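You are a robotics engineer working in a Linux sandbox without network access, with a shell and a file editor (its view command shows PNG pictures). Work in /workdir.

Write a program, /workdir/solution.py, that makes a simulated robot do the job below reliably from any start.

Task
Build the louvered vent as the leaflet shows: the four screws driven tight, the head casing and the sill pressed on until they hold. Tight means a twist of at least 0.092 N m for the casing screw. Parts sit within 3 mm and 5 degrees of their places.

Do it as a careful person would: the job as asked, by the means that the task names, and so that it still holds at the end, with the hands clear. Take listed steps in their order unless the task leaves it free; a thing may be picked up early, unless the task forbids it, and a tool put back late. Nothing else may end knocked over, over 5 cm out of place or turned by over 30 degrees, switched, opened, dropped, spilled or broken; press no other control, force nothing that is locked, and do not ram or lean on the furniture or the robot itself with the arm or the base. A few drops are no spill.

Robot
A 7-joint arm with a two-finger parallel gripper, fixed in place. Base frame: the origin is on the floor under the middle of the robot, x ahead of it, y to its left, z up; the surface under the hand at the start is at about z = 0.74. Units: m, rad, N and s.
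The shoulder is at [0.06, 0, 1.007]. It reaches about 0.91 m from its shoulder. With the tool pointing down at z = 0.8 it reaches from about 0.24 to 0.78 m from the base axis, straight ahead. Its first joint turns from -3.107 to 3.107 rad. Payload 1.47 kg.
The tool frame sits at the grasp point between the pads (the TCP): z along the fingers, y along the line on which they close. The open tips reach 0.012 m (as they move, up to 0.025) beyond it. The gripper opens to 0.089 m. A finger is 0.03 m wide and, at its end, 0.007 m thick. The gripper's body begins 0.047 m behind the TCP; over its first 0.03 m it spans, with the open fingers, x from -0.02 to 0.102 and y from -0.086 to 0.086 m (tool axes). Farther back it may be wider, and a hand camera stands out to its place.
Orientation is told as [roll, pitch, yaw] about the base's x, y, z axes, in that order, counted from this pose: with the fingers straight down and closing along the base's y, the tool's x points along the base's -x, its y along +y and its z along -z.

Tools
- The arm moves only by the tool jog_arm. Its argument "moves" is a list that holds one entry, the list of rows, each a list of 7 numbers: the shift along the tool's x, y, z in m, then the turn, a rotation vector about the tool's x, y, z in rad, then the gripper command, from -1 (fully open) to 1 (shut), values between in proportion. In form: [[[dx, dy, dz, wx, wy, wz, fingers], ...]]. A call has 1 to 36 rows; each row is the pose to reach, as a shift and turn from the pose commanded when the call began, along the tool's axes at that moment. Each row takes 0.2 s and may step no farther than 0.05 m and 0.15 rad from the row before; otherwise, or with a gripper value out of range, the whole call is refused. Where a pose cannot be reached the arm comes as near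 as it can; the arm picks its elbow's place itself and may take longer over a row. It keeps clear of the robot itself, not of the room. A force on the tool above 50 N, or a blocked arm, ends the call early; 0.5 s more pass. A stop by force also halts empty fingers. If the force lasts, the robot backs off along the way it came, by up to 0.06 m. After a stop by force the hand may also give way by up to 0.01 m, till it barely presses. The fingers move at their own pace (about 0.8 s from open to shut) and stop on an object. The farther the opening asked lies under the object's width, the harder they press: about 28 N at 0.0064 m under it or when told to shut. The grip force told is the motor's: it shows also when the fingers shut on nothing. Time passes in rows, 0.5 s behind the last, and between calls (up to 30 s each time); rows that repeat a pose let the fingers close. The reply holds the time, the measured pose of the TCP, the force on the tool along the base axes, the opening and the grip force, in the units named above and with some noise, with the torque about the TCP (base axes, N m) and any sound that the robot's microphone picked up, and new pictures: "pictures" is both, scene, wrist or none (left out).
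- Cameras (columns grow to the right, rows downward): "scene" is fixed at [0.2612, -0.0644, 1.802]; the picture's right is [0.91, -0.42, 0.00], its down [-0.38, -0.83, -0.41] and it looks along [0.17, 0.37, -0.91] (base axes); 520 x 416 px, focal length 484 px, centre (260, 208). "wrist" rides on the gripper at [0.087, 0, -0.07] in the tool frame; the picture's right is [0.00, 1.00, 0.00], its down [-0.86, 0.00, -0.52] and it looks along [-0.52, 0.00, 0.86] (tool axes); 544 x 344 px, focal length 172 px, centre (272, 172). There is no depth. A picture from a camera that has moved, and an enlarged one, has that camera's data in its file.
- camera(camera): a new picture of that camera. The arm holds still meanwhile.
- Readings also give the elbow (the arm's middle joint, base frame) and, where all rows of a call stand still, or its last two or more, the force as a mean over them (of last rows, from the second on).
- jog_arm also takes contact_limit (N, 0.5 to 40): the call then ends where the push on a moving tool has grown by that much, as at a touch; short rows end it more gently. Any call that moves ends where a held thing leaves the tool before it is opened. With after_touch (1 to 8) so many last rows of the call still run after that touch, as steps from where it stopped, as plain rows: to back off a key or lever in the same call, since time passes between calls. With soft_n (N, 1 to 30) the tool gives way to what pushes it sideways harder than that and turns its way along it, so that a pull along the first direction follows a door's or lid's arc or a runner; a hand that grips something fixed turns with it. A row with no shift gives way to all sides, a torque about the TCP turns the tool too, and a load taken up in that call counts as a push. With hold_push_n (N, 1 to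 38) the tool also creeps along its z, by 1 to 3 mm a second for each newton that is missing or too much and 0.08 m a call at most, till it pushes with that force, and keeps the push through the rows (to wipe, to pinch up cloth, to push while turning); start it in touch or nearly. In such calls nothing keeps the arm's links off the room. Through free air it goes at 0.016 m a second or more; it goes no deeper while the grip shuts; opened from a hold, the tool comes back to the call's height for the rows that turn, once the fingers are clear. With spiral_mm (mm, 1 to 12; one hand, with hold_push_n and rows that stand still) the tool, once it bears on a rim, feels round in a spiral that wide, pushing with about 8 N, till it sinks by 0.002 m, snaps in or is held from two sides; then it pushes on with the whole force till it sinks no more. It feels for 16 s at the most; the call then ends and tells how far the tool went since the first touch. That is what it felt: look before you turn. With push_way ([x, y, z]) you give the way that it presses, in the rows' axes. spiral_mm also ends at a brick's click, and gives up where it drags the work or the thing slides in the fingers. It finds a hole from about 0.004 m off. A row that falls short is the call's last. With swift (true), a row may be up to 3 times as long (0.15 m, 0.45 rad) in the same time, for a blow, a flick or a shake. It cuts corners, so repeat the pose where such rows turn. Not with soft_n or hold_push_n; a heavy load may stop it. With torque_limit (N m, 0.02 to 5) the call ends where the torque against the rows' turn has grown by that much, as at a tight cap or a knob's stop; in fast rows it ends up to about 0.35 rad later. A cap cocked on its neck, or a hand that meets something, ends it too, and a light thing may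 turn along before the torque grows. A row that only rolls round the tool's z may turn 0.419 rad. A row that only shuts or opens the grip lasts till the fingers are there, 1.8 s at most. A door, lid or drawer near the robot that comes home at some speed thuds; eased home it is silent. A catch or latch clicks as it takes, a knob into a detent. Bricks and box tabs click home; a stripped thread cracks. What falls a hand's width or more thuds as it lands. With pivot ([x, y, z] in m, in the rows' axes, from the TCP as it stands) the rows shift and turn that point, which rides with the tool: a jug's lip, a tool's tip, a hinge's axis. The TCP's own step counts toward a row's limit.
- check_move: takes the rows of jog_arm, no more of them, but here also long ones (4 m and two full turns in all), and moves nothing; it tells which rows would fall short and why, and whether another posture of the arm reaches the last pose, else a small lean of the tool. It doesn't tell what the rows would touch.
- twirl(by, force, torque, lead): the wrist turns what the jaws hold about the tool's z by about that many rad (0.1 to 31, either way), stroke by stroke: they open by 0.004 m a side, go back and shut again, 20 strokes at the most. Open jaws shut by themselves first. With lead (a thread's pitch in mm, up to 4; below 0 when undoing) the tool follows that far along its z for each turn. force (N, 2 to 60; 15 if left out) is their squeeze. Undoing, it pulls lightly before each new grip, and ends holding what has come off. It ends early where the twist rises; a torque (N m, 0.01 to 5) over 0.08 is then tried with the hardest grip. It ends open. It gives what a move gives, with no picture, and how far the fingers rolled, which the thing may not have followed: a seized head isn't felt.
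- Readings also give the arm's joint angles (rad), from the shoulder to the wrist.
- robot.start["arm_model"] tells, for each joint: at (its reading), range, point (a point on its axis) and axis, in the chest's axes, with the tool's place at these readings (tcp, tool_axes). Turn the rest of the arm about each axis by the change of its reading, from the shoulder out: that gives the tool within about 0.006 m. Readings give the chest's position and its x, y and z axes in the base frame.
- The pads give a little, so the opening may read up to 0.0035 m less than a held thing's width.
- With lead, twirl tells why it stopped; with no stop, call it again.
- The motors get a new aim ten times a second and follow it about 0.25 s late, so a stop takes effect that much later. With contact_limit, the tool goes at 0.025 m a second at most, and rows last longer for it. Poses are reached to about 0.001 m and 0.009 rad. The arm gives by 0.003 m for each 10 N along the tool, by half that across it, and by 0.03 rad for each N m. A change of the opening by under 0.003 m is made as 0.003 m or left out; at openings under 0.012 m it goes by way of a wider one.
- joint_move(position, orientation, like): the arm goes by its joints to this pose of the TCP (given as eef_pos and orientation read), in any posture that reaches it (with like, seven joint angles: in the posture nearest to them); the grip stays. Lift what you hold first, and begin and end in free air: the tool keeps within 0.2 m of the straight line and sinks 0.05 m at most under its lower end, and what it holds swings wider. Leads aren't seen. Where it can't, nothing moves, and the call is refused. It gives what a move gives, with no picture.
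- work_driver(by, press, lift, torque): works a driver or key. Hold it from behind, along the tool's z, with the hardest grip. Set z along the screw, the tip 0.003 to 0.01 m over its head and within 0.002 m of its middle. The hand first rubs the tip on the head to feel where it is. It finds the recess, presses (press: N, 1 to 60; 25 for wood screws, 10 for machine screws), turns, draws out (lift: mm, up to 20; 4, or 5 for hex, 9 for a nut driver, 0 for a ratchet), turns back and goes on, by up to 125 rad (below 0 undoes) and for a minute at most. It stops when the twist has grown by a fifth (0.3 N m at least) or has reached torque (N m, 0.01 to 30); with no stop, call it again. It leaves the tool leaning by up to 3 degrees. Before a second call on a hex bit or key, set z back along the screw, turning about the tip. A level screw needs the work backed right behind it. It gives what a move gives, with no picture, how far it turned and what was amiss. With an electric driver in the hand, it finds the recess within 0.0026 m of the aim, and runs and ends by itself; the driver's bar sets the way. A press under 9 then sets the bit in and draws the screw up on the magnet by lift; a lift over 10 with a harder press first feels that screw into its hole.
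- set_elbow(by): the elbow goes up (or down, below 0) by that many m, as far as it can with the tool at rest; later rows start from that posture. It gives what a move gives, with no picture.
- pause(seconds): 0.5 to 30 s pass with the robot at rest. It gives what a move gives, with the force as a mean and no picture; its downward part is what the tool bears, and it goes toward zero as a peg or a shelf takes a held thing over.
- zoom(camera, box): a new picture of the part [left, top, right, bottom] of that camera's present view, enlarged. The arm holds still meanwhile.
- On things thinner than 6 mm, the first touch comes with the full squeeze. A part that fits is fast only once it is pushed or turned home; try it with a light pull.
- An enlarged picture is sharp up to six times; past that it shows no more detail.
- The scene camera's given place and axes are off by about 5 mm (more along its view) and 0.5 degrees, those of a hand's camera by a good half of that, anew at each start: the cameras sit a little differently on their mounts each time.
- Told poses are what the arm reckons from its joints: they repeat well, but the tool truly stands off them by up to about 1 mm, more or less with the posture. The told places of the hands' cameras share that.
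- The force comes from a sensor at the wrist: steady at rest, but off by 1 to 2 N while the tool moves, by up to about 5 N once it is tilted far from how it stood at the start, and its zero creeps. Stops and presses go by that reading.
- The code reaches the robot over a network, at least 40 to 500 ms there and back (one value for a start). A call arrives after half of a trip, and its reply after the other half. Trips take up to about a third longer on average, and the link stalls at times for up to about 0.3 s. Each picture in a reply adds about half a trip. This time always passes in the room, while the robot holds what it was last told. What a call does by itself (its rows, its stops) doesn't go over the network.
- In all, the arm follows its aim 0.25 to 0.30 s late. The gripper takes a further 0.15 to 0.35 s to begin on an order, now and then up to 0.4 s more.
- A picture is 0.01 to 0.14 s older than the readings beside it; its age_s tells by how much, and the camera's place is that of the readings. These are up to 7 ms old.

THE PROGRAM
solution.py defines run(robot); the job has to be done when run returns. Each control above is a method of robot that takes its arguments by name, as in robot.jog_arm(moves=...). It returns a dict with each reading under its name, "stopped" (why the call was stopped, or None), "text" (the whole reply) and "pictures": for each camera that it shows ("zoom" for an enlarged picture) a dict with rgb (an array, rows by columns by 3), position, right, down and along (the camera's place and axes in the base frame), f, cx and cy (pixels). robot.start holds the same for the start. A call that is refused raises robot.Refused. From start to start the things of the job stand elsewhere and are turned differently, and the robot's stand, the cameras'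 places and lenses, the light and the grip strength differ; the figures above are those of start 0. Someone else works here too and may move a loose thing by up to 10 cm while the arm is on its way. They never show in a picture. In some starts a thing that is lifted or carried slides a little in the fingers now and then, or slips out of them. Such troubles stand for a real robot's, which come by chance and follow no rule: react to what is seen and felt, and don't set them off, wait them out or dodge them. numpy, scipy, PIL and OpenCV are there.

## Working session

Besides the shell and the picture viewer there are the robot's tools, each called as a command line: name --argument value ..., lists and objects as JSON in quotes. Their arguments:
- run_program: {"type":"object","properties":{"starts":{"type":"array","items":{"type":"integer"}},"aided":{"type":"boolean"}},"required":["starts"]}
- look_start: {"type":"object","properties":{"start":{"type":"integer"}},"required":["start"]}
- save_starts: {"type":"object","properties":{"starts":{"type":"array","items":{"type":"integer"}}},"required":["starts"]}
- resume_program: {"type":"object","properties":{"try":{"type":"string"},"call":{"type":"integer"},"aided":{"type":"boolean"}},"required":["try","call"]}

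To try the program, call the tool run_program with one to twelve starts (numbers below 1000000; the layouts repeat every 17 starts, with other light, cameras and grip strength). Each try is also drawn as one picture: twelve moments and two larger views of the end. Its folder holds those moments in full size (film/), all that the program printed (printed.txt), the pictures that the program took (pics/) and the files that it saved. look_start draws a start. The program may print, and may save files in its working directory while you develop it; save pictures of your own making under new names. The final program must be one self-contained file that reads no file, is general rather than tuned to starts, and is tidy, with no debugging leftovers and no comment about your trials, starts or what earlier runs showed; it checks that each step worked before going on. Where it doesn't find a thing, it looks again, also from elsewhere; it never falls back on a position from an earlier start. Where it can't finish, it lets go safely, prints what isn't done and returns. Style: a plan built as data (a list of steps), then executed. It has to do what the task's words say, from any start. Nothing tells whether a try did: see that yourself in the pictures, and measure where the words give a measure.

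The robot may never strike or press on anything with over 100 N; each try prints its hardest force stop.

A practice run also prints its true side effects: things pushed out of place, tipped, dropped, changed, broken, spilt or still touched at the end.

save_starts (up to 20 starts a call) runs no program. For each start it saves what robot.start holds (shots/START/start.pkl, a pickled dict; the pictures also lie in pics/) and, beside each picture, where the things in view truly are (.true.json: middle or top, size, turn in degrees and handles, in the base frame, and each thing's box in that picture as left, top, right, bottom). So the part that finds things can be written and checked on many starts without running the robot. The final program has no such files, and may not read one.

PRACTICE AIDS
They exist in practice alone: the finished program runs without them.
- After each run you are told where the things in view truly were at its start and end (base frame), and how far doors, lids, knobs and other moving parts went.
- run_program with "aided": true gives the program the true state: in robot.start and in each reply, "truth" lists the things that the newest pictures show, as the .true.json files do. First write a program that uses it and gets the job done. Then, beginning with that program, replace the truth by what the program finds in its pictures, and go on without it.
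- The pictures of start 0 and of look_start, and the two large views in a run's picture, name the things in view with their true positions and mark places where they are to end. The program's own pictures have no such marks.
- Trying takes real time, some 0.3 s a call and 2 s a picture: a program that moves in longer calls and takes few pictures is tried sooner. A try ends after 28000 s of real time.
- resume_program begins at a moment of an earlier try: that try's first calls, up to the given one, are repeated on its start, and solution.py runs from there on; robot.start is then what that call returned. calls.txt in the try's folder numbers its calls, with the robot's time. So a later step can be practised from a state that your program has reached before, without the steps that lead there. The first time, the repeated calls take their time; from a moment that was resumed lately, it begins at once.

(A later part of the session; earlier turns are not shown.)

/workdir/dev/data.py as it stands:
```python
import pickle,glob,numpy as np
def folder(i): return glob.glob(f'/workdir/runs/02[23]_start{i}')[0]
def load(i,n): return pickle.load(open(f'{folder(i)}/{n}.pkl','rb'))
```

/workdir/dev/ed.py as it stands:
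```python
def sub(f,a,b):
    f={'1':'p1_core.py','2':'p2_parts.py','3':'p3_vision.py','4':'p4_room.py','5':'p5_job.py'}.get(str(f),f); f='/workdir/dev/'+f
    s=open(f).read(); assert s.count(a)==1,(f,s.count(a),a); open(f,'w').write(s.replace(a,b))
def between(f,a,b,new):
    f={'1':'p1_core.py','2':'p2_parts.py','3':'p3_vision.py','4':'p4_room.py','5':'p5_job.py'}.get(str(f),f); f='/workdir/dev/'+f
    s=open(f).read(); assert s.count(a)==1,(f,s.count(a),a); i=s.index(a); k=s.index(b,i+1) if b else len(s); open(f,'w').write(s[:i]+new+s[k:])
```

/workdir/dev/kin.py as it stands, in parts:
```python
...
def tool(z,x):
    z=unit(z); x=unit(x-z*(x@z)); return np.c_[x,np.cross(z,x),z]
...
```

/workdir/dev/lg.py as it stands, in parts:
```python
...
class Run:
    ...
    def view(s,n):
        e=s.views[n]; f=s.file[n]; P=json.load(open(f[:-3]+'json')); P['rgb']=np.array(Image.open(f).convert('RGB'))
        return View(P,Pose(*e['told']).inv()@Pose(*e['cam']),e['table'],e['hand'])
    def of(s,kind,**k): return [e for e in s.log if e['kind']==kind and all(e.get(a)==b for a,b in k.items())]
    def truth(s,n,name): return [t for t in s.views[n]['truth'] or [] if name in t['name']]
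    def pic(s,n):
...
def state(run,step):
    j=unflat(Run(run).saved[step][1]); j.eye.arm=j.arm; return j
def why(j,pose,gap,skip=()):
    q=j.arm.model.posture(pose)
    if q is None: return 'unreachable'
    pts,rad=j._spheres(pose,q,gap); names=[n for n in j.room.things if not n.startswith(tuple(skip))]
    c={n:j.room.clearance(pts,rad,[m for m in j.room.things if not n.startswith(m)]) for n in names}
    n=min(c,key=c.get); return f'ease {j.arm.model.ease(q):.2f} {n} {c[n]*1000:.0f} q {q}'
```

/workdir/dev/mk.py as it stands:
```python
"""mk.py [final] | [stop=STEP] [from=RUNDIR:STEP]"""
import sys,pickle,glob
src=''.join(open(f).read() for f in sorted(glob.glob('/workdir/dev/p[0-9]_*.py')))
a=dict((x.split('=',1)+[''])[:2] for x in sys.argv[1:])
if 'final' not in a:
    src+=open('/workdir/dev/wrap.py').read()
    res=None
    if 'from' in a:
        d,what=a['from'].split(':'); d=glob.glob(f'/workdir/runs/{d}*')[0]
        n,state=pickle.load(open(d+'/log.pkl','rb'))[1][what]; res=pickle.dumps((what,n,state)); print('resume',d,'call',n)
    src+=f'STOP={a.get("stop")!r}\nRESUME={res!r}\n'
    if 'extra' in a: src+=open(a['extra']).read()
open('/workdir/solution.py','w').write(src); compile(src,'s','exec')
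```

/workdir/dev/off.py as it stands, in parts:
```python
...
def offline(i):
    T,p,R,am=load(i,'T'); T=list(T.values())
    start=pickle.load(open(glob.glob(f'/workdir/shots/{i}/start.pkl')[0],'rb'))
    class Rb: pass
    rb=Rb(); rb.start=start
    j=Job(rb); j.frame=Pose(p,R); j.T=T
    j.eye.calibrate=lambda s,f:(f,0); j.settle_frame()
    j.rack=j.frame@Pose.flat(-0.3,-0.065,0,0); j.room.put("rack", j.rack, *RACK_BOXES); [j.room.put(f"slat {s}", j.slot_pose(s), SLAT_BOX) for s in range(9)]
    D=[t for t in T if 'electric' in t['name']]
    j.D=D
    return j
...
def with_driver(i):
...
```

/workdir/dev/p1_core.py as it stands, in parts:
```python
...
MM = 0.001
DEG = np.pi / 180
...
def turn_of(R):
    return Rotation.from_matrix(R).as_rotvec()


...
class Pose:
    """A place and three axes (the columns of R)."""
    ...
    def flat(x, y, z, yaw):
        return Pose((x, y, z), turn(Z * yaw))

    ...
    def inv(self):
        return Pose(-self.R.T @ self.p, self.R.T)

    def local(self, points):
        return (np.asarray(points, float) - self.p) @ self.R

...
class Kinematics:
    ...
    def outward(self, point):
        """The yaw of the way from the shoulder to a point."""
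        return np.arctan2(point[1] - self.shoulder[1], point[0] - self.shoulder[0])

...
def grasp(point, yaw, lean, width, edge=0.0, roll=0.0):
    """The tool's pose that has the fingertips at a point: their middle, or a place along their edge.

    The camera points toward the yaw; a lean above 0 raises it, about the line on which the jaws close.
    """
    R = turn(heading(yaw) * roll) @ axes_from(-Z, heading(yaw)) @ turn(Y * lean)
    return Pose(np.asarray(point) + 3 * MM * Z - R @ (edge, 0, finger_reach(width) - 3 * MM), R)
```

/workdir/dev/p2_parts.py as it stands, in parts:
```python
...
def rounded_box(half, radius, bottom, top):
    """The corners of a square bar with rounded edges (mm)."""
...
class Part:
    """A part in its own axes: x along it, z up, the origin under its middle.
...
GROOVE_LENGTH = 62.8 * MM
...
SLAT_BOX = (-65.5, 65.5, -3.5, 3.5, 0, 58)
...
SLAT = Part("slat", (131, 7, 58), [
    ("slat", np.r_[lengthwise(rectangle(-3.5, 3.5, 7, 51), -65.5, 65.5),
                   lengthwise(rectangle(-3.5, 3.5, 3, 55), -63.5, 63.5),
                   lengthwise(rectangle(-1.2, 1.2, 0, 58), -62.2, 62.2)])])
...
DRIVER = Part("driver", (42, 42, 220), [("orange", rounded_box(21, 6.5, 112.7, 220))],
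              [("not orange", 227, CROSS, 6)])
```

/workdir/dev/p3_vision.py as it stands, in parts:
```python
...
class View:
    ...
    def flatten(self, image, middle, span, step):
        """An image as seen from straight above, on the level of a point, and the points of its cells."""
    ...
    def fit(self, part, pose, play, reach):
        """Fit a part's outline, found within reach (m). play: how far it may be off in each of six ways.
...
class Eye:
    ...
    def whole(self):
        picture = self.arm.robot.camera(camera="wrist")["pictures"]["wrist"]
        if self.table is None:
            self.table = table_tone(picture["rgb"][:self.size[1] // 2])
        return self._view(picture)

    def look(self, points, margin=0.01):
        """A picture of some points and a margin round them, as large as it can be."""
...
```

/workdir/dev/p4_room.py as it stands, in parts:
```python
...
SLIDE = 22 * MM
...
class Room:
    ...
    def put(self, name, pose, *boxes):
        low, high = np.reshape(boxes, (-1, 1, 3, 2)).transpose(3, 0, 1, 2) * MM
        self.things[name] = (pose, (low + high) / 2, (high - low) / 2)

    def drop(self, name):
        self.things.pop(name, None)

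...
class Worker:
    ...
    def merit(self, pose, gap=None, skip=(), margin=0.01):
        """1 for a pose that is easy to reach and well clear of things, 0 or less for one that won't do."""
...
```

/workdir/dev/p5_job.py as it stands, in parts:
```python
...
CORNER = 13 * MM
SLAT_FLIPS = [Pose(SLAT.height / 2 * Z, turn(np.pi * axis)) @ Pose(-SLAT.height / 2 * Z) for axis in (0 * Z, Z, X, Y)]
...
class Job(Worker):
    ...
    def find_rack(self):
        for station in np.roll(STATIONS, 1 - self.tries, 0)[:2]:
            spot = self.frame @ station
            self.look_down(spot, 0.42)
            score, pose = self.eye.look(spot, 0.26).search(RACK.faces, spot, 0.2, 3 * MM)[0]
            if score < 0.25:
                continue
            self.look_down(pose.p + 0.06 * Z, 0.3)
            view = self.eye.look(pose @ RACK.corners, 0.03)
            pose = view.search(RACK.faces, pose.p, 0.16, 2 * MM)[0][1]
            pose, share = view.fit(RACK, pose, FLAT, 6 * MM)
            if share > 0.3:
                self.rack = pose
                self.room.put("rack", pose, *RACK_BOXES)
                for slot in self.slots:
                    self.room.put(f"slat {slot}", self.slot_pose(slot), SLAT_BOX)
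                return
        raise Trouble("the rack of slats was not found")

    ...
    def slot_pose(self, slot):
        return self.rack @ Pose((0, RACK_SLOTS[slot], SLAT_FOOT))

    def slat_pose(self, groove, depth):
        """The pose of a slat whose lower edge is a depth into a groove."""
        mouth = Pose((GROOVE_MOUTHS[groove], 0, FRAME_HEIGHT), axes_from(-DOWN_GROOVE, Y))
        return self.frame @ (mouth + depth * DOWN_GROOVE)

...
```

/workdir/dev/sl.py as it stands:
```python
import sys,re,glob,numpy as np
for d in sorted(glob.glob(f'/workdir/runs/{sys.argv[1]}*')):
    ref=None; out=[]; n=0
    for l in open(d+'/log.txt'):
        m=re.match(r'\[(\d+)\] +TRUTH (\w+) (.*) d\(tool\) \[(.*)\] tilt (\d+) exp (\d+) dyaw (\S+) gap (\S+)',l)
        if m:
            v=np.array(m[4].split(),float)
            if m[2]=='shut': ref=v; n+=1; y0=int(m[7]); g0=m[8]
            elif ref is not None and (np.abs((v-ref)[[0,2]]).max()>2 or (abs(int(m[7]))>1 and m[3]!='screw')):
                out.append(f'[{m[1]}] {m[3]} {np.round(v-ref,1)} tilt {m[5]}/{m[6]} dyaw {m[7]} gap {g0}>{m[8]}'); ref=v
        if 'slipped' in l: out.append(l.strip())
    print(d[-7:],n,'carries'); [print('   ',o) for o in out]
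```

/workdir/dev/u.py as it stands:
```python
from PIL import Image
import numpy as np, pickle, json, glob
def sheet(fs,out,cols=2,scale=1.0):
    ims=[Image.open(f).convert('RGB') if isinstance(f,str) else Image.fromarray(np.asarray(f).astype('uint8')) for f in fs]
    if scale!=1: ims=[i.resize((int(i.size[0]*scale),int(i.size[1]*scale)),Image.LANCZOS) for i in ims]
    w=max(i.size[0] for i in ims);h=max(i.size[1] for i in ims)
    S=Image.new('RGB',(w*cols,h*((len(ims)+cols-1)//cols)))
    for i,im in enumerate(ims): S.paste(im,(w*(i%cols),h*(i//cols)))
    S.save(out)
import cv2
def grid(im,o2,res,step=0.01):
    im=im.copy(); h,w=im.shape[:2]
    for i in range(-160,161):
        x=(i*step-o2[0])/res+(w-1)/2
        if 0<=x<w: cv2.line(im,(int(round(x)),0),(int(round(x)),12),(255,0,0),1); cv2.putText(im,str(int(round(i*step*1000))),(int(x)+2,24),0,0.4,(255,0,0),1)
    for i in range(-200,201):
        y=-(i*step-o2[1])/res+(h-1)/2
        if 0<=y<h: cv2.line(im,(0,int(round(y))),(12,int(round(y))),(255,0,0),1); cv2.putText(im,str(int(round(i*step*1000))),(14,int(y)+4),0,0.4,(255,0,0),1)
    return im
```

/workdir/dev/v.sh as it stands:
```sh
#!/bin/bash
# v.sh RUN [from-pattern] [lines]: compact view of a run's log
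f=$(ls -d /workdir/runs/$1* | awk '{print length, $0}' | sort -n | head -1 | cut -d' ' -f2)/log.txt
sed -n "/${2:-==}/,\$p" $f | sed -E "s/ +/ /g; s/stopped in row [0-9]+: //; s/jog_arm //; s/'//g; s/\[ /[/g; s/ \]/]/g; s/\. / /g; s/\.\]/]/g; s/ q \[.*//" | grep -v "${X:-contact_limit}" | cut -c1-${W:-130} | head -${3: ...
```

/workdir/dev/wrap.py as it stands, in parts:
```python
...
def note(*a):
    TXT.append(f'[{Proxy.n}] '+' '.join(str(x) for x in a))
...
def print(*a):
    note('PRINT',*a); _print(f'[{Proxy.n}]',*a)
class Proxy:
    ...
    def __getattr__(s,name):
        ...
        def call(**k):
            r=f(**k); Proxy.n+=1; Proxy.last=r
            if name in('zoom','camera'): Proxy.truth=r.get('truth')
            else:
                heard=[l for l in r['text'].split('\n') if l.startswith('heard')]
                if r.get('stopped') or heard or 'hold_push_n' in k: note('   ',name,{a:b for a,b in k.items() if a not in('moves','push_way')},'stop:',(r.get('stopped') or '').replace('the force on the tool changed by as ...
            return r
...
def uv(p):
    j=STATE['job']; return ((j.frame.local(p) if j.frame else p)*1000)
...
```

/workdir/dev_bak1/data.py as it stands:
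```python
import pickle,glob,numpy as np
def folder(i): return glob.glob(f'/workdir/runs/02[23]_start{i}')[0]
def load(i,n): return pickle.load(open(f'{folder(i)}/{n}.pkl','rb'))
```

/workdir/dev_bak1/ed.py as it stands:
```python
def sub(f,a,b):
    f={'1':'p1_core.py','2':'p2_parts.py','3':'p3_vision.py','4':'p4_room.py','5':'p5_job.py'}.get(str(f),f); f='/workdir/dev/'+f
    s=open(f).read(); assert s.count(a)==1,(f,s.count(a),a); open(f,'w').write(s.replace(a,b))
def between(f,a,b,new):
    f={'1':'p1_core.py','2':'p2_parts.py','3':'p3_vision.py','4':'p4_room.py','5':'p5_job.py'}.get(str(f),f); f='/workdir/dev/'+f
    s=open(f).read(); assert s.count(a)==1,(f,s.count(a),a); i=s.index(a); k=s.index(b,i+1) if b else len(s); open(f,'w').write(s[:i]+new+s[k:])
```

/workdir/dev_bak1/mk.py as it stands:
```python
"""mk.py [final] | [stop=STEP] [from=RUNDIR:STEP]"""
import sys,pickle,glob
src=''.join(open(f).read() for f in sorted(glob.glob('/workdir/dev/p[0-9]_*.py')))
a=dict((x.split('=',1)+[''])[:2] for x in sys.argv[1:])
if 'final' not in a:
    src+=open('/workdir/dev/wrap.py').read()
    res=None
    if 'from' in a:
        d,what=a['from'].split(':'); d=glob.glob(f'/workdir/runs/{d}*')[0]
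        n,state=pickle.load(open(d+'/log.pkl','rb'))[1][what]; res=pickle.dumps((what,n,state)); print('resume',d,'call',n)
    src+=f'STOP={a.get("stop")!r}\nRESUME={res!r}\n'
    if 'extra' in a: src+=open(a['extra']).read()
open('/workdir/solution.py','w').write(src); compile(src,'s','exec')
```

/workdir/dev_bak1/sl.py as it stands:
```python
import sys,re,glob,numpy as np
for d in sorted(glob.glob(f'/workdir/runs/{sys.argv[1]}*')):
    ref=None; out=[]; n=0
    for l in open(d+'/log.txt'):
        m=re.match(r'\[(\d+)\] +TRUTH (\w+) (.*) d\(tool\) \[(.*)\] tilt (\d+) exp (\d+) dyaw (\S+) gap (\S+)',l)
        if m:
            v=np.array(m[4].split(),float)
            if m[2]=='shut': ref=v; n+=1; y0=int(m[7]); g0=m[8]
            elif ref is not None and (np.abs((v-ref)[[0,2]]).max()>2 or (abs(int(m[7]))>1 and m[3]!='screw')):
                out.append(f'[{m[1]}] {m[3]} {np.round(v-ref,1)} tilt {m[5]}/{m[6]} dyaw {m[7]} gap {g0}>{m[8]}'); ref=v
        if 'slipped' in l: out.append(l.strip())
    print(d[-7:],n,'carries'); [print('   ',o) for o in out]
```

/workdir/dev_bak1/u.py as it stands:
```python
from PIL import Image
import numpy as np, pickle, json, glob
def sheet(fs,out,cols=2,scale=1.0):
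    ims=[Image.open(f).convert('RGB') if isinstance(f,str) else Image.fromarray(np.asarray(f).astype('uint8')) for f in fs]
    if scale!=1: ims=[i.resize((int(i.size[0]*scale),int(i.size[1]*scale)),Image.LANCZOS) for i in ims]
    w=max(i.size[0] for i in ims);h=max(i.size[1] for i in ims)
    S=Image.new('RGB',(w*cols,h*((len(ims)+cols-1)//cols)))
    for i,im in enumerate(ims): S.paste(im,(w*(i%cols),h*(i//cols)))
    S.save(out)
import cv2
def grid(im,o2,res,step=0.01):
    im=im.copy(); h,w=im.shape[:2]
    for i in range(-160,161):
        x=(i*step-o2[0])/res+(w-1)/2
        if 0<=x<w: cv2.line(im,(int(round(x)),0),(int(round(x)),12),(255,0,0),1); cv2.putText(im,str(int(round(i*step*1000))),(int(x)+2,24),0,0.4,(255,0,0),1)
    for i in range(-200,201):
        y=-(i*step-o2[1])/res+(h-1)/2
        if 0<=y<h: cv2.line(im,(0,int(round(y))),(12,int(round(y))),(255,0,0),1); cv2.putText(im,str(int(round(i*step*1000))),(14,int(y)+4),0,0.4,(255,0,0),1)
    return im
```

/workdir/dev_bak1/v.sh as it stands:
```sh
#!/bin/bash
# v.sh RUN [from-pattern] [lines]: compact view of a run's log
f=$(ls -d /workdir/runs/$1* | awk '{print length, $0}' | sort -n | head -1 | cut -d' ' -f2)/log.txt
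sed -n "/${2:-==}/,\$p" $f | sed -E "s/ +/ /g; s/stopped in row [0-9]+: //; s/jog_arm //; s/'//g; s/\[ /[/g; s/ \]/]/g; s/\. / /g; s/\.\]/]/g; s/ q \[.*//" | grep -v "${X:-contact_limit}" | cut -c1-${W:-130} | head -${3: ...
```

View /workdir/pics/a.png

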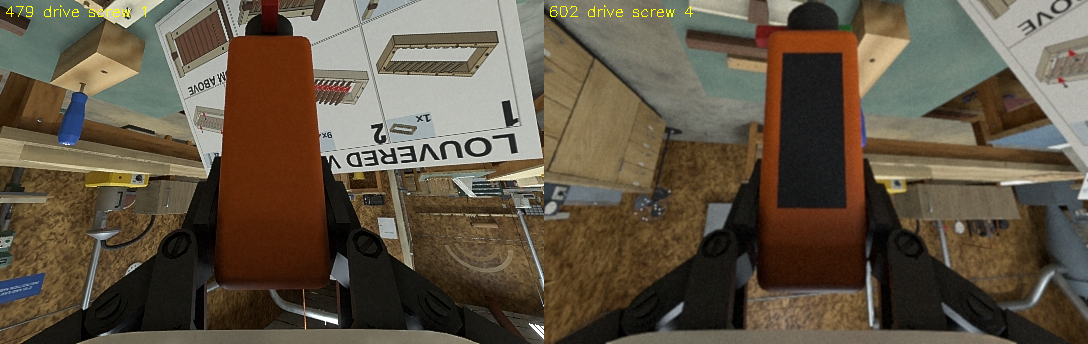

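```bash
cd /workdir/runs/039_start9; ls; sed -n '590,603p' calls.txt | cut -c1-260; grep -n "heard\|hold_push" ../039_start6/log.txt | cut -c1-170 | grep -i "click" | head
```

```text
calls.txt
film
film.png
log.pkl
log.txt
pics
printed.txt
solution.py
590 1099.4 s jog_arm
591 1102.3 s jog_arm
592 1105.1 s jog_arm
593 1106.1 s jog_arm
594 1107.1 s jog_arm
595 1108.1 s jog_arm
596 1109.1 s jog_arm
597 1110.2 s jog_arm
598 1111.2 s jog_arm
599 1112.2 s jog_arm
600 1114.2 s jog_arm
601 1117.1 s jog_arm
602 1117.4 s zoom
603 1118.6 s jog_arm
287:[483]     jog_arm {'hold_push_n': 10} stop:  ['heard: click'] F [-0.3, -2.2, 7.7] M [-0.1, 0.31, 0.5] gap 0.042 z 0.9998
296:[495]     jog_arm {'hold_push_n': 10} stop:  ['heard: click'] F [0.7, -2.6, 6.6] M [-0.22, 0.21, 0.48] gap 0.042 z 0.9996
305:[508]     jog_arm {'hold_push_n': 10} stop:  ['heard: click'] F [2.0, -1.8, 7.1] M [0.01, 0.0, 0.47] gap 0.042 z 0.9996
314:[521]     jog_arm {'hold_push_n': 10} stop:  ['heard: click'] F [0.5, -2.5, 6.7] M [-0.16, 0.24, 0.59] gap 0.042 z 0.9997
```

```bash
cd /workdir/dev; python3 - <<'EOF'
from ed import *
sub('wrap.py',"if r.get('stopped') or heard or 'hold_push_n' in k: note(","if r.get('stopped') or heard or 'hold_push_n' in k or STATE.get('verbose'): note(")
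EOF
cat > x_p.py <<'EOF'
EXTRA={}
_rd=Job.run_driver
def rd(self):
    STATE['verbose']=1
    tip=self.arm.tool@self.hold.p; note('TIP',uv(tip),'aim',uv(self.arm.aim@self.hold.p),'M',self.arm.moment*100,'F',self.arm.force)
    r=_rd(self); self.eye.whole(); STATE['verbose']=0
    return r
Job.run_driver=rd
_fl=Job.feel
def fl(self,goal,*a,**k):
    if self.part is DRIVER and STATE['what'].startswith('drive'):
        tip=self.arm.tool@self.hold.p; note('HOVER',uv(tip),'aim',uv(self.arm.aim@self.hold.p))
        self.eye.look(tip-0.01*Z,0.02)
    return _fl(self,goal,*a,**k)
Job.feel=fl
TRIES=1
EOF
python3 mk.py "from=039_start9:drive screw 1" "stop=put the driver back" extra=x_p.py
```

```text
resume /workdir/runs/039_start9 call 547
```

resume_program --try "039_start9" --call 547 --aided true

```text
start 9: the program ran to its end; ended at 1141 s after 72 calls; force stops 0; side effects: vent drivers power is still touched; picture: runs/040_start9/film.png
truly, at the start (base frame, m): louver slat middle [0.378, 0.15, 0.774], turned 0.0 degrees; louver slat middle [0.406, 0.15, 0.774], turned 0.0 degrees; louver slat middle [0.434, 0.15, 0.774], turned 0.0 degrees; louver slat middle [0.462, 0.15, 0.774], turned 0.0 degrees; louver slat middle [0.49, 0.15, 0.774], turned 0.0 degrees; louver slat middle [0.518, 0.15, 0.774], turned 0.0 degrees; louver slat middle [0.546, 0.15, 0.774], turned 0.0 degrees; louver slat middle [0.574, 0.15, 0.774], turned 0.0 degrees; louver slat middle [0.602, 0.15, 0.774], turned 0.0 degrees; side casing middle [0.346, -0.115, 0.746], turned -91.0 degrees; side casing middle [0.409, -0.129, 0.746], turned -87.0 degrees; head casing middle [0.43, -0.404, 0.755], turned -90.0 degrees; dark sill middle [0.402, -0.501, 0.753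], turned 92.0 degrees; casing screw middle [0.521, -0.606, 0.743], turned -66.0 degrees
truly, at the end (base frame, m): louver slat middle [0.556, -0.038, 0.767], turned 90.0 degrees; louver slat middle [0.555, -0.262, 0.767], turned 90.0 degrees; louver slat middle [0.555, -0.234, 0.767], turned 90.0 degrees; louver slat middle [0.555, -0.206, 0.767], turned -90.0 degrees; louver slat middle [0.556, -0.178, 0.767], turned -90.0 degrees; louver slat middle [0.555, -0.15, 0.767], turned -90.0 degrees; louver slat middle [0.555, -0.122, 0.767], turned -90.0 degrees; louver slat middle [0.555, -0.094, 0.767], turned -90.0 degrees; louver slat middle [0.555, -0.066, 0.767], turned -90.0 degrees; side casing middle [0.481, -0.149, 0.796], turned -90.0 degrees; side casing middle [0.629, -0.15, 0.796], turned -90.0 degrees; head casing middle [0.43, -0.404, 0.755], turned -90.0 degrees; dark sill middle [0.402, -0.501, 0.753], turned 92.0 degrees; casing screw middle [0.481, -0.255, 0.793], turned -89.0 degrees; casing screw middle [0.629, -0.255, 0.793], turned -164.0 degrees; electric cross screwdriver middle [0.48, -0.255, 0.983], turned -81.0 degrees
truly, parts that move: way bar (green end pushed in: it drives in; red: o slides from -5 (shut) to 5 (open) mm: 5 at the start, 5 to 5 on the way, 5 at the end
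[619] Not done: put the driver back and the steps after it
```

```bash
cd /workdir/dev; grep -v "fit\|search\|TRUTH" /workdir/runs/040_start9/log.txt | sed -E "s/ +/ /g; s/jog_arm //; s/'//g; s/stop: //; s/gap [0-9.]+//; s/ q \[.*//; s/stopped in row.*touch/touch/; s/hold_push_n/P/" | cut -c1-120 | sed -n '4,200p' | grep -v contact_limit | head -80; python3 - <<'EOF'
__name__='x'; exec(open('/workdir/dev/lg.py').read())
r=Run('040_start9'); ns=list(r.views); print(ns)
sheet([r.pic(n) for n in ns[-9:] if r.view(n).f>300][-4:],'/workdir/pics/a.png',2,0.9)
EOF
```

```text
[566] HOVER [-104. 73.6 100.3] aim [-104.8 73.7 100. ]
[568] feel short 5.3 tcp [-104.6 72. 271.3]
[568] drive (0, 0) 0.013305277873163752
[568] TIP [-105.3 75. 76.3] aim [-104.9 73.7 76.3] M [ 26. -10. -2.] F [ 0.3 -1.2 -2.2]
[569] {P: 8} [] F [-0.6, -1.5, 4.4] M [0.24, 0.1, -0.01]  z 1.0098
[570] {P: 10} [] F [-0.8, -1.5, 5.6] M [0.22, 0.14, -0.01]  z 1.0053
[571] {P: 10} [] F [-0.8, -1.7, 5.2] M [0.2, 0.14, -0.01]  z 1.0013
[572] {P: 10} [heard: click] F [-1.0, -1.9, 6.7] M [0.18, 0.11, 0.43]  z 1.0004
[573] {} [] F [-0.1, -1.7, 2.8] M [0.18, -0.04, 0.36]  z 1.0004
[574] {} [] F [0.4, -1.6, 2.7] M [0.24, -0.11, 0.1]  z 1.0004
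[575] {} [] F [0.3, -1.7, 3.3] M [0.28, -0.13, 0.0]  z 1.0004
[576] {} [] F [0.1, -1.7, -3.3] M [0.2, -0.01, -0.04]  z 1.0272
[577] == drive screw 2 t 1064.8
[580] HOVER [104.1 74.1 99.3] aim [104.8 74. 99.8]
[582] feel short 5.0 tcp [105.9 72. 271. ]
[582] drive (0, 0) 0.013004186988247674
[582] TIP [105.2 74.3 76. ] aim [105. 73.9 76. ] M [18. -4. 0.] F [-0.2 -2.1 -2.1]
[583] {P: 8} [] F [-1.4, -1.8, 4.0] M [0.15, 0.19, 0.0]  z 1.0096
[584] {P: 10} [] F [-1.7, -1.9, 5.2] M [0.21, 0.27, 0.0]  z 1.0061
[585] {P: 10} [] F [-1.6, -1.9, 5.5] M [0.17, 0.28, -0.01]  z 1.0022
[586] {P: 10} [heard: click] F [-1.4, -2.7, 7.0] M [0.08, 0.27, 0.49]  z 1.0003
[587] {} [] F [-0.3, -3.2, 3.1] M [0.06, 0.1, 0.41]  z 1.0003
[588] {} [] F [-0.5, -2.6, 3.2] M [0.15, 0.09, 0.11]  z 1.0003
[589] {} [] F [-0.8, -2.3, 3.2] M [0.17, 0.1, 0.0]  z 1.0003
[590] {} [] F [0.2, -1.7, -3.1] M [0.21, 0.0, -0.04]  z 1.0266
[591] == drive screw 3 t 1089.8
[594] HOVER [-105.5 -73.6 100.2] aim [-105.2 -73.5 100.1]
[596] feel short 3.7 tcp [-104.9 -74.8 269.7]
[596] drive (0, 0) 0.011703951942761713
[596] TIP [-104.5 -72.5 74.7] aim [-105.1 -73.5 74.7] M [20. -7. 0.] F [ 0.1 -2.1 -2.8]
[597] {P: 8} [] F [-0.8, -2.4, 3.0] M [0.14, 0.11, 0.0]  z 1.0081
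[598] {P: 10} [] F [-1.0, -2.5, 4.5] M [0.14, 0.1, 0.02]  z 1.0047
[599] {P: 10} [] F [-0.9, -2.3, 4.7] M [0.17, 0.06, 0.02]  z 1.0012
[600] {P: 10} [heard: click] F [-1.4, -2.8, 7.8] M [0.07, 0.22, 0.46]  z 1.0002
[601] {} [] F [-0.2, -2.7, 3.0] M [0.07, 0.07, 0.4]  z 1.0002
[602] {} [] F [0.1, -2.8, 3.1] M [0.07, -0.05, 0.12]  z 1.0
[603] {} [] F [-0.4, -2.0, 3.4] M [0.28, 0.04, 0.01]  z 1.0
[604] {} [] F [-0.2, -2.0, -3.1] M [0.24, -0.03, 0.0]  z 1.0277
[605] == drive screw 4 t 1115.2
[608] HOVER [104.7 -74.5 100.5] aim [104.9 -74.3 100.2]
[610] feel short 4.9 tcp [105.5 -75.6 270.9]
[610] drive (0, 0) 0.012904578748525046
[610] TIP [106. -73.1 75.9] aim [105. -74.2 75.9] M [26. -8. 0.] F [ 0.2 -1.9 -2.1]
[611] {P: 8} [] F [-1.0, -2.4, 4.2] M [0.17, 0.09, 0.02]  z 1.0094
[612] {P: 10} [] F [-1.0, -1.9, 5.4] M [0.19, 0.11, 0.02]  z 1.006
[613] {P: 10} [] F [-0.9, -2.1, 4.8] M [0.17, 0.1, 0.01]  z 1.0024
[614] {P: 10} [heard: click] F [-0.7, -2.8, 6.8] M [0.09, 0.17, 0.46]  z 1.0002
[615] {} [] F [0.1, -2.7, 3.0] M [0.14, 0.02, 0.4]  z 1.0002
[616] {} [] F [0.6, -3.2, 3.2] M [0.01, -0.11, 0.11]  z 1.0
[617] {} [] F [-0.2, -3.4, 3.4] M [-0.02, -0.01, 0.02]  z 1.0
[618] {} [] F [0.0, -2.0, -2.8] M [0.27, -0.01, -0.02]  z 1.027
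[619] == put the driver back t 1140.3
[619] PRINT Not done: put the driver back and the steps after it
[549, 550, 552, 553, 555, 556, 559, 562, 565, 567, 577, 579, 581, 591, 593, 595, 605, 607, 609, 619]
```

View /workdir/pics/a.png

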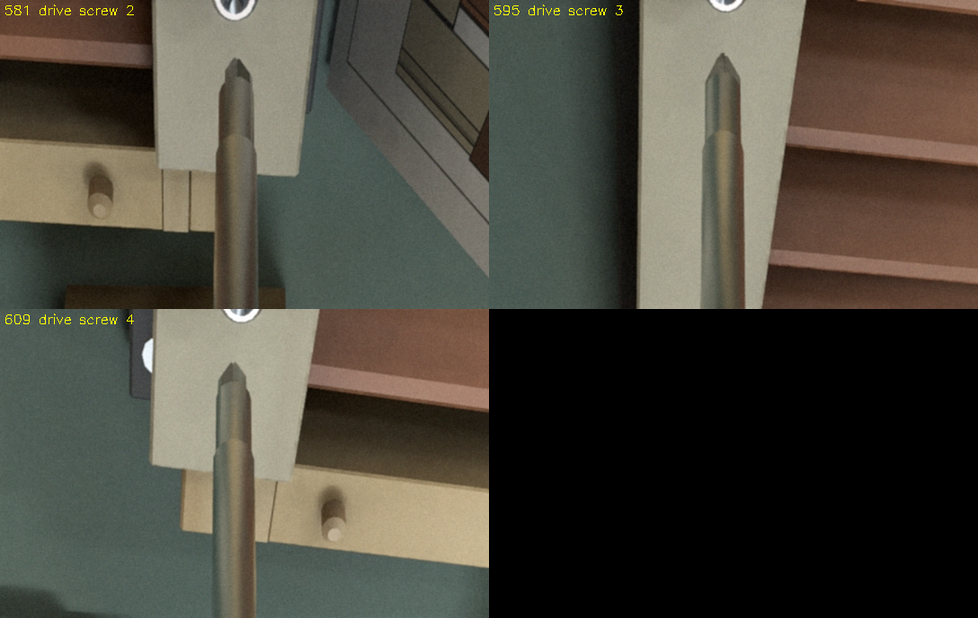

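```bash
cd /workdir/dev; cat > t31.py <<'EOF'
__name__='x'; exec(open('/workdir/dev/lg.py').read())
HANDLE=Part("driver",(42,42,107),[("orange",rounded_box(21,6.5,112.7-195,25))])
for name in ('036_start6','039_start5','039_start6','039_start8','039_start9'):
    r=Run(name); seen=set()
    for e in r.of('held',part='driver'):
        if e['step'] in seen or e['tag']=='shut': continue
        seen.add(e['step'])
        v=r.view(e['n']); d=Pose(*e['tool'])@Pose(*e['hold'])@Pose(0.195*Z); out=[]
        for dz in (0,0.015):
            p,s=v.fit(HANDLE,d+dz*Z,(MM,MM,20*MM,0.01,0.1,0.01),SLIDE); q=d.inv()@p
            out.append(f'{q.p*1000} ry {np.degrees(turn_of(q.R))[1]:.1f} s {s:.2f}')
        t=r.truth(e['n'],'electric cross screwdriver')
        print(name,e['n'],*out,'tilt',t[0].get('tilt') if t else None)
r=Run('040_start9'); ims=[]
for n in (567,581,595,609):
    v=r.view(n); j=state('040_start9','drive screw 2'); 
    tool=v.told@j.eye.mount.inv(); tip=tool@j.hold.p
    fl=v.flatten(v.rgb,tip,0.025,0.15*MM)[0]; cv2.drawMarker(fl,(166,166),(255,0,255),0,9); ims.append(fl)
sheet(ims,'/workdir/pics/a.png',4,1)
EOF
python3 t31.py
```

```text
036_start6 502 [-17.8  -3.2 -14.7] ry -0.1 s 0.24 [-0.1 -1.2  0.3] ry -0.3 s 0.00 tilt 0
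039_start5 479 [ 1.8 -0.1 -2.3] ry -0.5 s 0.48 [ 1.8 -0.1 -2.3] ry -0.5 s 0.47 tilt 0
039_start6 477 [ 0.  -0.6 -0.6] ry -1.7 s 0.01 [ 0.  -0.5 -0.3] ry -1.5 s 0.01 tilt 0
039_start6 489 [-0.1 -0.4 -2.7] ry -1.5 s 0.01 [-0.1 -0.4 -2.6] ry -1.0 s 0.01 tilt 0
039_start6 502 [ -8.5  -2.5 -15.1] ry 3.0 s 0.31 [ 0.3 -0.  -3.5] ry 0.1 s 0.22 tilt 1
039_start6 515 [ 0.1  0.5 -3.3] ry 0.5 s 0.26 [ 0.1  0.5 -3.3] ry 0.4 s 0.26 tilt 0
039_start6 527 [-0.1  0.1 -3.4] ry -0.1 s 0.01 [-0.  -1.3 -6.4] ry 2.2 s 0.04 tilt 1
039_start8 450 [ 0.1  0.1 -3.3] ry -0.0 s 0.45 [ 0.1  0.1 -3.3] ry -0.0 s 0.45 tilt 1
039_start8 462 [-0.1  0.4 -3.2] ry -1.1 s 0.37 [-0.1  0.4 -3.2] ry -1.1 s 0.37 tilt 1
039_start8 474 [ 0.1  0.2 -2.8] ry -1.6 s 0.58 [ 0.1  0.2 -2.8] ry -1.5 s 0.58 tilt 1
039_start8 495 [ 0.3  0.2 -5.7] ry -2.5 s 0.15 [ 0.3  0.3 -5.8] ry -2.5 s 0.15 tilt 4
039_start9 559 [ -0.2   0.8 -11.8] ry 7.9 s 0.00 [-0.9  1.5 -3.3] ry -0.7 s 0.28 tilt 0
039_start9 574 [ -4.8  -0.2 -12.3] ry 4.4 s 0.21 [ 1.1  1.4 -3.8] ry 1.1 s 0.46 tilt 0
039_start9 586 [ -8.6  -0.7 -12.1] ry 1.3 s 0.06 [-1.7  1.1 -3. ] ry -1.0 s 0.33 tilt 0
039_start9 602 [-4.1  1.6 -2.7] ry -10.0 s 0.50 [-4.1  1.6 -2.7] ry -10.0 s 0.42 tilt 8
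```

View /workdir/pics/a.png

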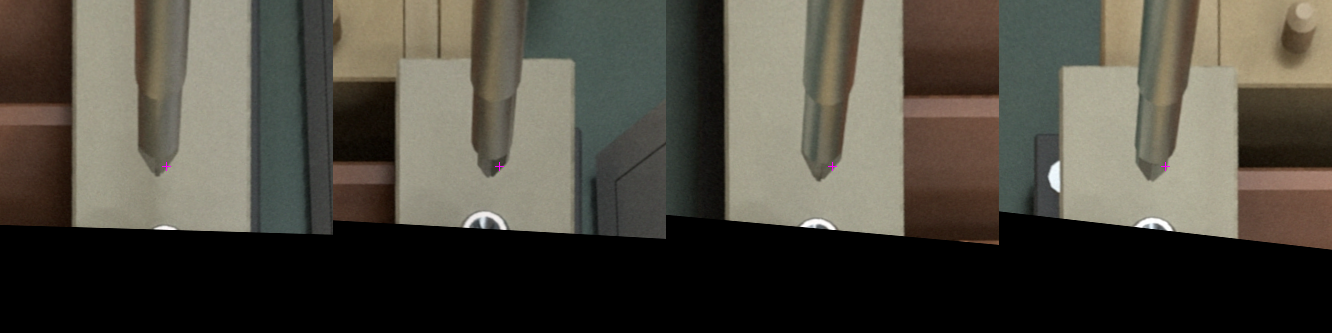

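```bash
cd /workdir/dev; ./v.sh 039_start7 "== slat 3" 22; ./v.sh 039_start4 "stand screw 4" 14; python3 - <<'EOF'
__name__='x'; exec(open('/workdir/dev/lg.py').read())
r=Run('039_start7'); ns=[e['n'] for e in r.of('survey')]; ims=[r.pic(n) for n in ns[:2]]
r=Run('039_start4'); f=[e for e in r.of('fit',step='stand screw 4') if e['share']>0.55][0]; ns=list(r.views); i=ns.index(f['n']); ims+=[r.pic(ns[i-1]),r.pic(ns[i+1])]
sheet(ims,'/workdir/pics/a.png',2,0.9)
j=state('039_start4','stand screw 4'); print(j.frame.local([0.865,0.097,0.743])*1000,j.frame.local(j.arm.model.shoulder)*1000)
for n in ns[:60]:
    for t in r.truth(n,'casing screw'):
        if t['centre'][0]>0.75: print(n,t['centre'],end=';')
EOF
```

```text
[84] == slat 3 t 124.6
[88] feel short 0.2 tcp [-289 -5 65.2]
[89] shut slat True 7.3 tool z [-50 -0 -87]
[90] TRUTH shut slat d(tool) [0.9 -0.6 -0.7] tilt 0 exp 0 dyaw -1 gap 7.3
[93] TRUTH refit slat d(tool) [12.5 0.7 15.5] tilt 47 exp 45 dyaw 1 gap 7.3
[95] feel short 26.2 tcp [38.3 -10.7 95.6]
[97] feel short 25.4 tcp [39.2 -11 93.6]
[99] feel short 17.9 tcp [31.7 -10.9 90.5]
[101] feel short 15.0 tcp [30.5 -8.5 87.5]
[103] feel short 16.0 tcp [30.8 -13.3 88.7]
[105] feel short 9.5 tcp [27.4 -8.7 82.9]
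[107] feel short 11.4 tcp [28.9 -13.8 84.1]
[109] feel short 4.7 tcp [22.6 -7.5 80.8]
[115] feel short -0.4 tcp [-0.2 4 68.3]
[116] PRINT slat 3: the slat is not home in its grooves
[127] UNWIND [2.1 0.4 -0.8 2 -0.7 1.2 2.2] [1.4 0.3 0 2 -0.9 1.4 2.3] took 1.8000000000000114
[129] PRINT exit
[393] == stand screw 4 t 747.0
[395] search thin steel [(0.21, 192, -271), (0.20, 222, -277), (0.19, 278, -277)]
[397] search thin steel [(0.22, 418, -40), (0.18, 388, 21), (0.18, 420, -189)]
[399] search thin steel [(0.21, 421, -42), (0.20, 323, -12), (0.20, 387, 22)]
[401] search thin steel [(0.24, 197, -226), (0.23, 217, -277), (0.21, 166, -192), (0.21, 233, -234)]
[402] search thin steel [(0.25, 263, -35), (0.22, 86, -89), (0.21, 297, -49), (0.21, 252, -67)]
[403] search thin steel [(0.19, 380, -204), (0.18, 424, -187), (0.17, 476, -108), (0.17, 539, -170)]
[404] search thin steel [(0.25, 264, -35), (0.24, 423, -39), (0.21, 298, -49), (0.20, 350, -5)]
[406] search thin steel [(0.23, 265, -41), (0.22, 352, -11), (0.22, 425, -43)]
[408] search thin steel [(0.23, 348, -13), (0.21, 296, -52), (0.20, 252, -25), (0.19, 420, -46)]
[409] search thin steel [(0.20, 388, 99), (0.18, 329, 238), (0.18, 305, 257), (0.18, 268, 287)]
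[410] search thin steel [(0.20, 389, 21), (0.20, 346, -13), (0.20, 419, -40), (0.18, 553, 74)]
[411] search thin steel [(0.47, 438, 139), (0.24, 449, 110), (0.21, 386, 100), (0.18, 421, 22)]
[413] search thin steel [(0.47, 438, 139), (0.23, 448, 110), (0.21, 419, 41)]
[442.3 128.9   3.7] [ -54.3 -512.2  267.9]
11 [0.865, 0.097, 0.743];
```

View /workdir/pics/a.png

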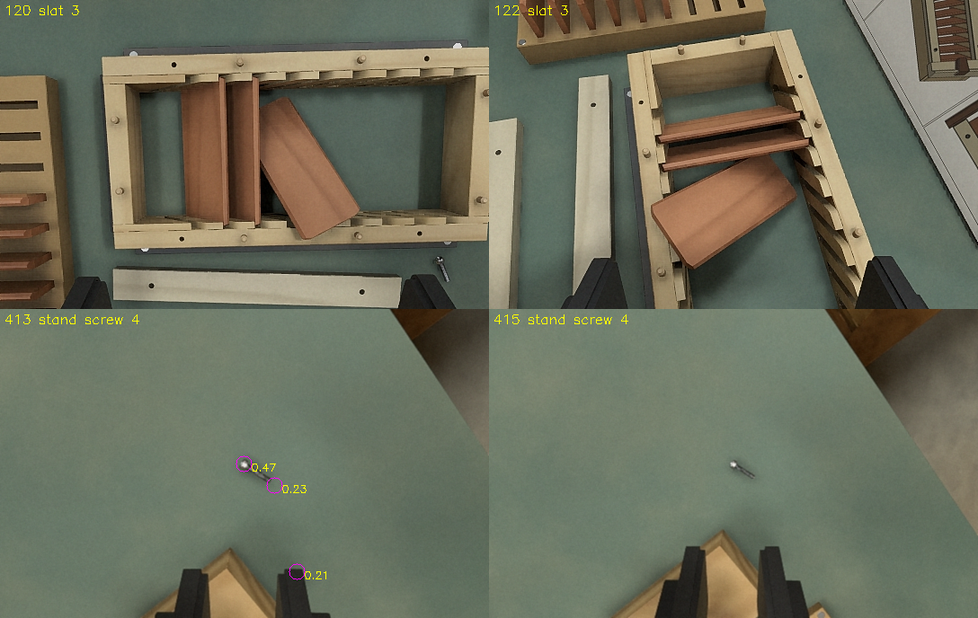

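```bash
cd /workdir/dev; for p in 02 03 04; do python3 sl.py $p 2>/dev/null | grep -v "carries\|driver"; done | cut -c1-110; cat t26.py
```

```text
    [107] slat [ 4.2 -0.4  6.3] tilt 45/45 dyaw -0 gap 7.0>6.6
    [330] PRINT stand screw 1: the screw slipped out of the fingers
    [398] PRINT stand screw 2: the screw slipped out of the fingers
    [92] slat [12.6  0.2 11. ] tilt 46/45 dyaw -0 gap 6.8>6.8
    [89] slat [3.8 1.1 6.2] tilt 45/45 dyaw 0 gap 6.7>6.7
    [123] PRINT slat 5: the slat slipped out of the fingers
import sys; sys.argv=['x']
exec(open('/workdir/dev/off.py').read())
class Stop(Exception): pass
for i in range(17):
    j=with_driver(i); out=[]; t=time.time()
    _c=j.choose
    def ch(options,what,merit=None):
        r=_c(options,what,merit); j.got=r; j.worth=merit(r); raise Stop
    j.choose=ch
    for k in range(9):
        try: j.take_slat()
        except Stop:
            pose,hand,w=j.got; out.append('%d/%d/%.1f'%(round(np.degrees(np.arcsin(hand.x[2]))),round((hand@(0,0,0.022))[2]*1000-3),j.worth))
            g=j.grooves[0]; j.room.drop(f'slat {j.slots.pop(0)}')
            j.arm.aim=pose@hand+0.082*Z; j.arm.q=j.arm.model.posture(j.arm.aim); j.part=SLAT; j.hold=hand.inv(); j.arm.gap=0.007
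            try:
                way=j._way_to(j.slat_pose(g,-0.045)@hand); out[-1]+=' %d^%d~%d'%(len(way),(max(p.p[2] for p in way)-j.table)*1000,max(abs(np.degrees(np.arcsin((p@j.hold).x[2]))) for p in way))
            except Trouble as e: out[-1]+=str(e)
            j.part=None; j.room.put(f"frame's louver {j.grooves.pop(0)}",j.slat_pose(g,GROOVE_LENGTH),SLAT_BOX)
        except Trouble: out.append('NONE'); j.slots.pop(0); j.grooves.pop(0)
    print(i,' | '.join(out),'%.1fs'%(time.time()-t))
```

```bash
cd /workdir/dev; python3 sl.py 039 | grep -v driver | cut -c1-110; python3 sl.py 036 | grep -v driver | cut -c1-110; cat > t32.py <<'EOF'
import sys; sys.argv=['x']
exec(open('/workdir/dev/off.py').read())
for i in (0,4,8,9):
  j=with_driver(i)
  for g,slot in ((1,0),(4,3),(8,7),(0,8)):
    for s in range(slot): j.room.drop(f'slat {s}')
    for k in range(1,g if g else 9): j.room.put(f"frame's louver {k}",j.slat_pose(k,GROOVE_LENGTH),SLAT_BOX)
    out=[]
    for level in (25,28,32,38):
      best=[]
      for lean in (-30,-20,-10,0,10,20,30):
        hand=grasp((0,0,level*MM),(lean<0)*np.pi,lean*DEG,SLAT.width)
        for f in SLAT_FLIPS[:2]:
            if j.merit(j.slot_pose(slot)@f@hand,0.016,[f'slat {slot}'],1.5*MM)>0.6:
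                d=[d for d in (24,21,18,15,12) if min(j.merit(j.slat_pose(g,w*MM)@hand,0.013,['litter'],2*MM) for w in (d,-45))>0.6]
                if d: best.append(f'{lean}:{d[0]}'); break
      out.append(f'L{level} '+' '.join(best))
    print(i,g,' | '.join(out))
EOF
python3 t32.py
```

```text
_start4 16 carries
_start5 21 carries
    [114] slat [ 2.  -0.2  2.8] tilt 45/45 dyaw -0 gap 6.8>6.8
    [152] slat [ 1.2 -0.6  4.8] tilt 45/45 dyaw -0 gap 6.8>6.8
_start6 22 carries
_start7 3 carries
    [68] slat [3.2 0.4 5.7] tilt 45/45 dyaw 0 gap 7.3>6.7
    [93] slat [11.6  1.3 16.2] tilt 47/45 dyaw 1 gap 7.3>7.3
_start8 19 carries
_start9 24 carries
    [461] screw [-2.2 -2.1  0.4] tilt 99/0 dyaw 24 gap 4.1>4.1
_start4 9 carries
    [192] slat [0.8 1.2 2.1] tilt 45/45 dyaw 0 gap 6.7>6.7
_start5 20 carries
    [111] slat [ 1.3 -0.3  2.7] tilt 45/45 dyaw 1 gap 6.8>6.8
_start6 20 carries
    [271] side casing [2.2 0.4 0.4] tilt 1/0 dyaw -0 gap 32.1>32.1
    [348] screw [-2.1 -2.  -1.1] tilt 1/84 dyaw 15 gap 8.7>8.7
0 1 L25  | L28 0:24 | L32 -20:24 -10:24 0:24 10:24 20:24 | L38 -30:24 -20:24 -10:24 0:24 10:24 20:24 30:24
0 4 L25  | L28 0:24 | L32 -20:24 -10:24 0:24 10:24 20:24 | L38 -30:24 -20:24 -10:24 0:24 10:24 20:24 30:24
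0 8 L25  | L28  | L32 -20:12 -10:15 | L38 -30:18 -20:18 -10:21 30:18
0 0 L25  | L28  | L32 -20:18 20:18 | L38 -30:24 -20:24 20:24 30:24
4 1 L25  | L28 0:24 | L32 -20:24 -10:24 0:24 10:24 20:24 | L38 -30:24 -20:24 -10:24 0:24 10:24 20:24 30:24
4 4 L25  | L28  | L32 -20:24 -10:24 10:24 20:24 | L38 -30:24 -20:24 -10:24 10:24 20:24 30:24
4 8 L25  | L28  | L32 -20:12 | L38 -30:18 -20:18
4 0 L25  | L28 0:15 | L32 -20:18 -10:21 0:21 10:21 20:18 | L38 -30:24 -20:24 -10:24 0:24 10:24 20:24 30:24
8 1 L25  | L28 0:24 | L32 -20:24 -10:24 0:24 10:24 20:24 | L38 -20:24 -10:24 0:24 10:24 20:24
8 4 L25  | L28 0:24 | L32 -20:24 -10:24 0:24 10:24 20:24 | L38 -20:24 -10:24 0:24 10:24 20:24
8 8 L25  | L28  | L32 -20:12 -10:15 10:15 20:12 | L38 -30:18 -20:18 -10:21 10:21 20:18 30:18
8 0 L25  | L28  | L32 -20:18 20:18 | L38 -20:24 20:24
9 1 L25  | L28  | L32 -20:24 20:24 | L38 -30:24 -20:24 20:24 30:24
9 4 L25  | L28  | L32 -20:24 -10:24 10:24 20:24 | L38 -30:24 -20:24 -10:24 10:24 20:24 30:24
9 8 L25  | L28  | L32 -20:12 -10:15 | L38 -30:18 -20:18 -10:21
9 0 L25  | L28 0:15 | L32 -20:18 -10:21 0:21 10:21 20:18 | L38 -30:24 -20:24 -10:24 0:24 10:24 20:24 30:24
```

```bash
cd /workdir/dev; python3 - <<'EOF'
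__name__='x'; exec(open('/workdir/dev/lg.py').read())
for name in ('036_start4','039_start4','036_start5','039_start5','036_start6','039_start6','039_start7','039_start8','039_start9'):
    r=Run(name); j=state(name,'slat 1'); P=[]
    for n in r.views:
        if n>60: break
        for t in r.truth(n,'casing screw'):
            p=j.frame.local(t['centre'])*1000
            if all(np.linalg.norm(p-q)>3 for _,q in P): P.append((n,p))
    print(name,[(n,int(p[0]),int(p[1]),int(1000*np.linalg.norm((j.frame@(p/1000)-j.arm.model.shoulder)[:2]))) for n,p in P])
j=state('039_start4','stand screw 4'); P=Pose.flat(0.865,0.097,j.table,0); o=j.arm.model.outward(P.p); j.room.drop('litter')
print(j.frame.local(j.driver.p)*1000,j.frame.local(j.room.things['hand driver'][0].p)*1000)
for lean in (30,40,50,60,70):
  for dy in (0,180):
    for sw in (-30,0,30):
        g=grasp(P.p,o+(dy+sw)*DEG,(lean if dy==0 else -lean)*DEG,0.009,-CORNER*(1 if dy==0 else -1)); w=why(j,g,0.02,['table'])
        if w!='unreachable': print(lean,dy,sw,w)
EOF
```

```text
036_start4 [(11, 441, 128, 810), (11, 476, -163, 636), (11, 447, -70, 669)]
039_start4 [(11, 441, 128, 810), (11, 476, -163, 636), (11, 447, -70, 669)]
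036_start5 [(3, 490, -228, 641)]
039_start5 [(3, 489, -229, 641)]
036_start6 [(10, 414, 13, 687), (10, 484, -50, 677)]
039_start6 [(10, 415, 13, 687), (10, 484, -51, 677)]
039_start7 [(7, 149, -123, 442), (9, 454, -31, 705), (15, 194, -181, 417)]
039_start8 [(11, 497, 49, 689), (11, 373, 3, 592), (17, 152, -194, 351)]
039_start9 [(3, 455, -34, 761), (8, 187, -159, 476), (10, 309, -6, 671), (16, 161, -207, 424)]
[251.4  50.6   9.5] [332.7  51.9   2.3]
30 0 -30 ease 0.16 hand driver -34 q [ 0.2  1.3  0.   0.7 -0.4  0.7  0.8]
30 0 0 ease 0.32 hand driver -20 q [ 0.1  1.2  0.   0.9 -0.   0.5 -0. ]
30 0 30 ease 0.16 stand -3 q [ 0.1  1.3  0.   0.7  0.4  0.7 -0.8]
30 180 -30 ease 0.16 hand driver -34 q [ 0.2  1.3  0.   0.7 -0.4  0.7 -2.3]
30 180 0 ease -0.09 stand -39 q [0.1 1.2 0.  0.9 0.  0.5 3.1]
30 180 30 ease 0.16 stand -4 q [0.1 1.3 0.  0.7 0.4 0.7 2.3]
40 0 -30 ease 0.35 driver -46 q [ 0.2  1.2  0.   1.  -0.8  0.5  1.2]
40 0 0 ease -0.03 hand driver -36 q [ 0.1  1.1  0.   1.2 -0.   0.1 -0. ]
40 0 30 ease 0.35 stand -12 q [ 0.1  1.2  0.   1.   0.8  0.5 -1.2]
40 180 -30 ease 0.35 driver -46 q [ 0.2  1.2  0.   1.  -0.8  0.5 -1.9]
40 180 0 ease -0.09 hand driver -36 q [0.1 1.1 0.  1.2 0.  0.1 3.1]
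40 180 30 ease 0.35 stand -12 q [0.1 1.2 0.  1.  0.8 0.5 1.9]
50 0 -30 ease 0.30 driver -79 q [ 0.2  1.1  0.   1.1 -1.3  0.4  1.7]
50 0 0 ease -0.34 hand driver -33 q [ 0.1  1.1  0.   1.3 -0.  -0.2 -0. ]
50 0 30 ease 0.30 stand -21 q [ 0.1  1.1  0.   1.1  1.3  0.4 -1.7]
50 180 -30 ease 0.30 driver -79 q [ 0.2  1.1  0.   1.1 -1.3  0.4 -1.5]
50 180 0 ease -0.34 stand -34 q [ 0.1  1.1  0.   1.3 -0.  -0.2 -3.1]
50 180 30 ease 0.30 stand -21 q [0.1 1.1 0.  1.1 1.3 0.4 1.5]
60 0 -30 ease 0.17 driver -68 q [ 0.2  1.1  0.   1.1 -1.7  0.5  2.1]
60 0 0 ease -0.61 stand -39 q [ 0.1  1.2  0.   1.4 -0.  -0.5 -0. ]
60 0 30 ease 0.17 stand -23 q [ 0.   1.1  0.   1.1  1.7  0.5 -2.1]
60 180 -30 ease 0.17 driver -68 q [ 0.2  1.1  0.   1.1 -1.7  0.5 -1.1]
60 180 0 ease -0.61 hand driver -33 q [ 0.1  1.2  0.   1.4 -0.  -0.5 -3.1]
60 180 30 ease 0.17 stand -23 q [0.  1.1 0.  1.1 1.7 0.5 1.1]
70 0 -30 ease -0.12 driver -61 q [ 0.2  1.2  0.   1.2 -2.   0.7  2.4]
70 0 0 ease -0.84 stand -52 q [ 0.1  1.3  0.   1.3 -0.  -0.7 -0. ]
70 0 30 ease -0.12 stand -24 q [ 0.   1.2  0.   1.2  2.   0.7 -2.4]
70 180 -30 ease -0.12 driver -61 q [ 0.2  1.2  0.   1.2 -2.   0.7 -0.8]
70 180 0 ease -0.84 stand -52 q [ 0.1  1.3  0.   1.3 -0.  -0.7  3.1]
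70 180 30 ease -0.12 stand -24 q [0.  1.2 0.  1.2 2.  0.7 0.8]
```

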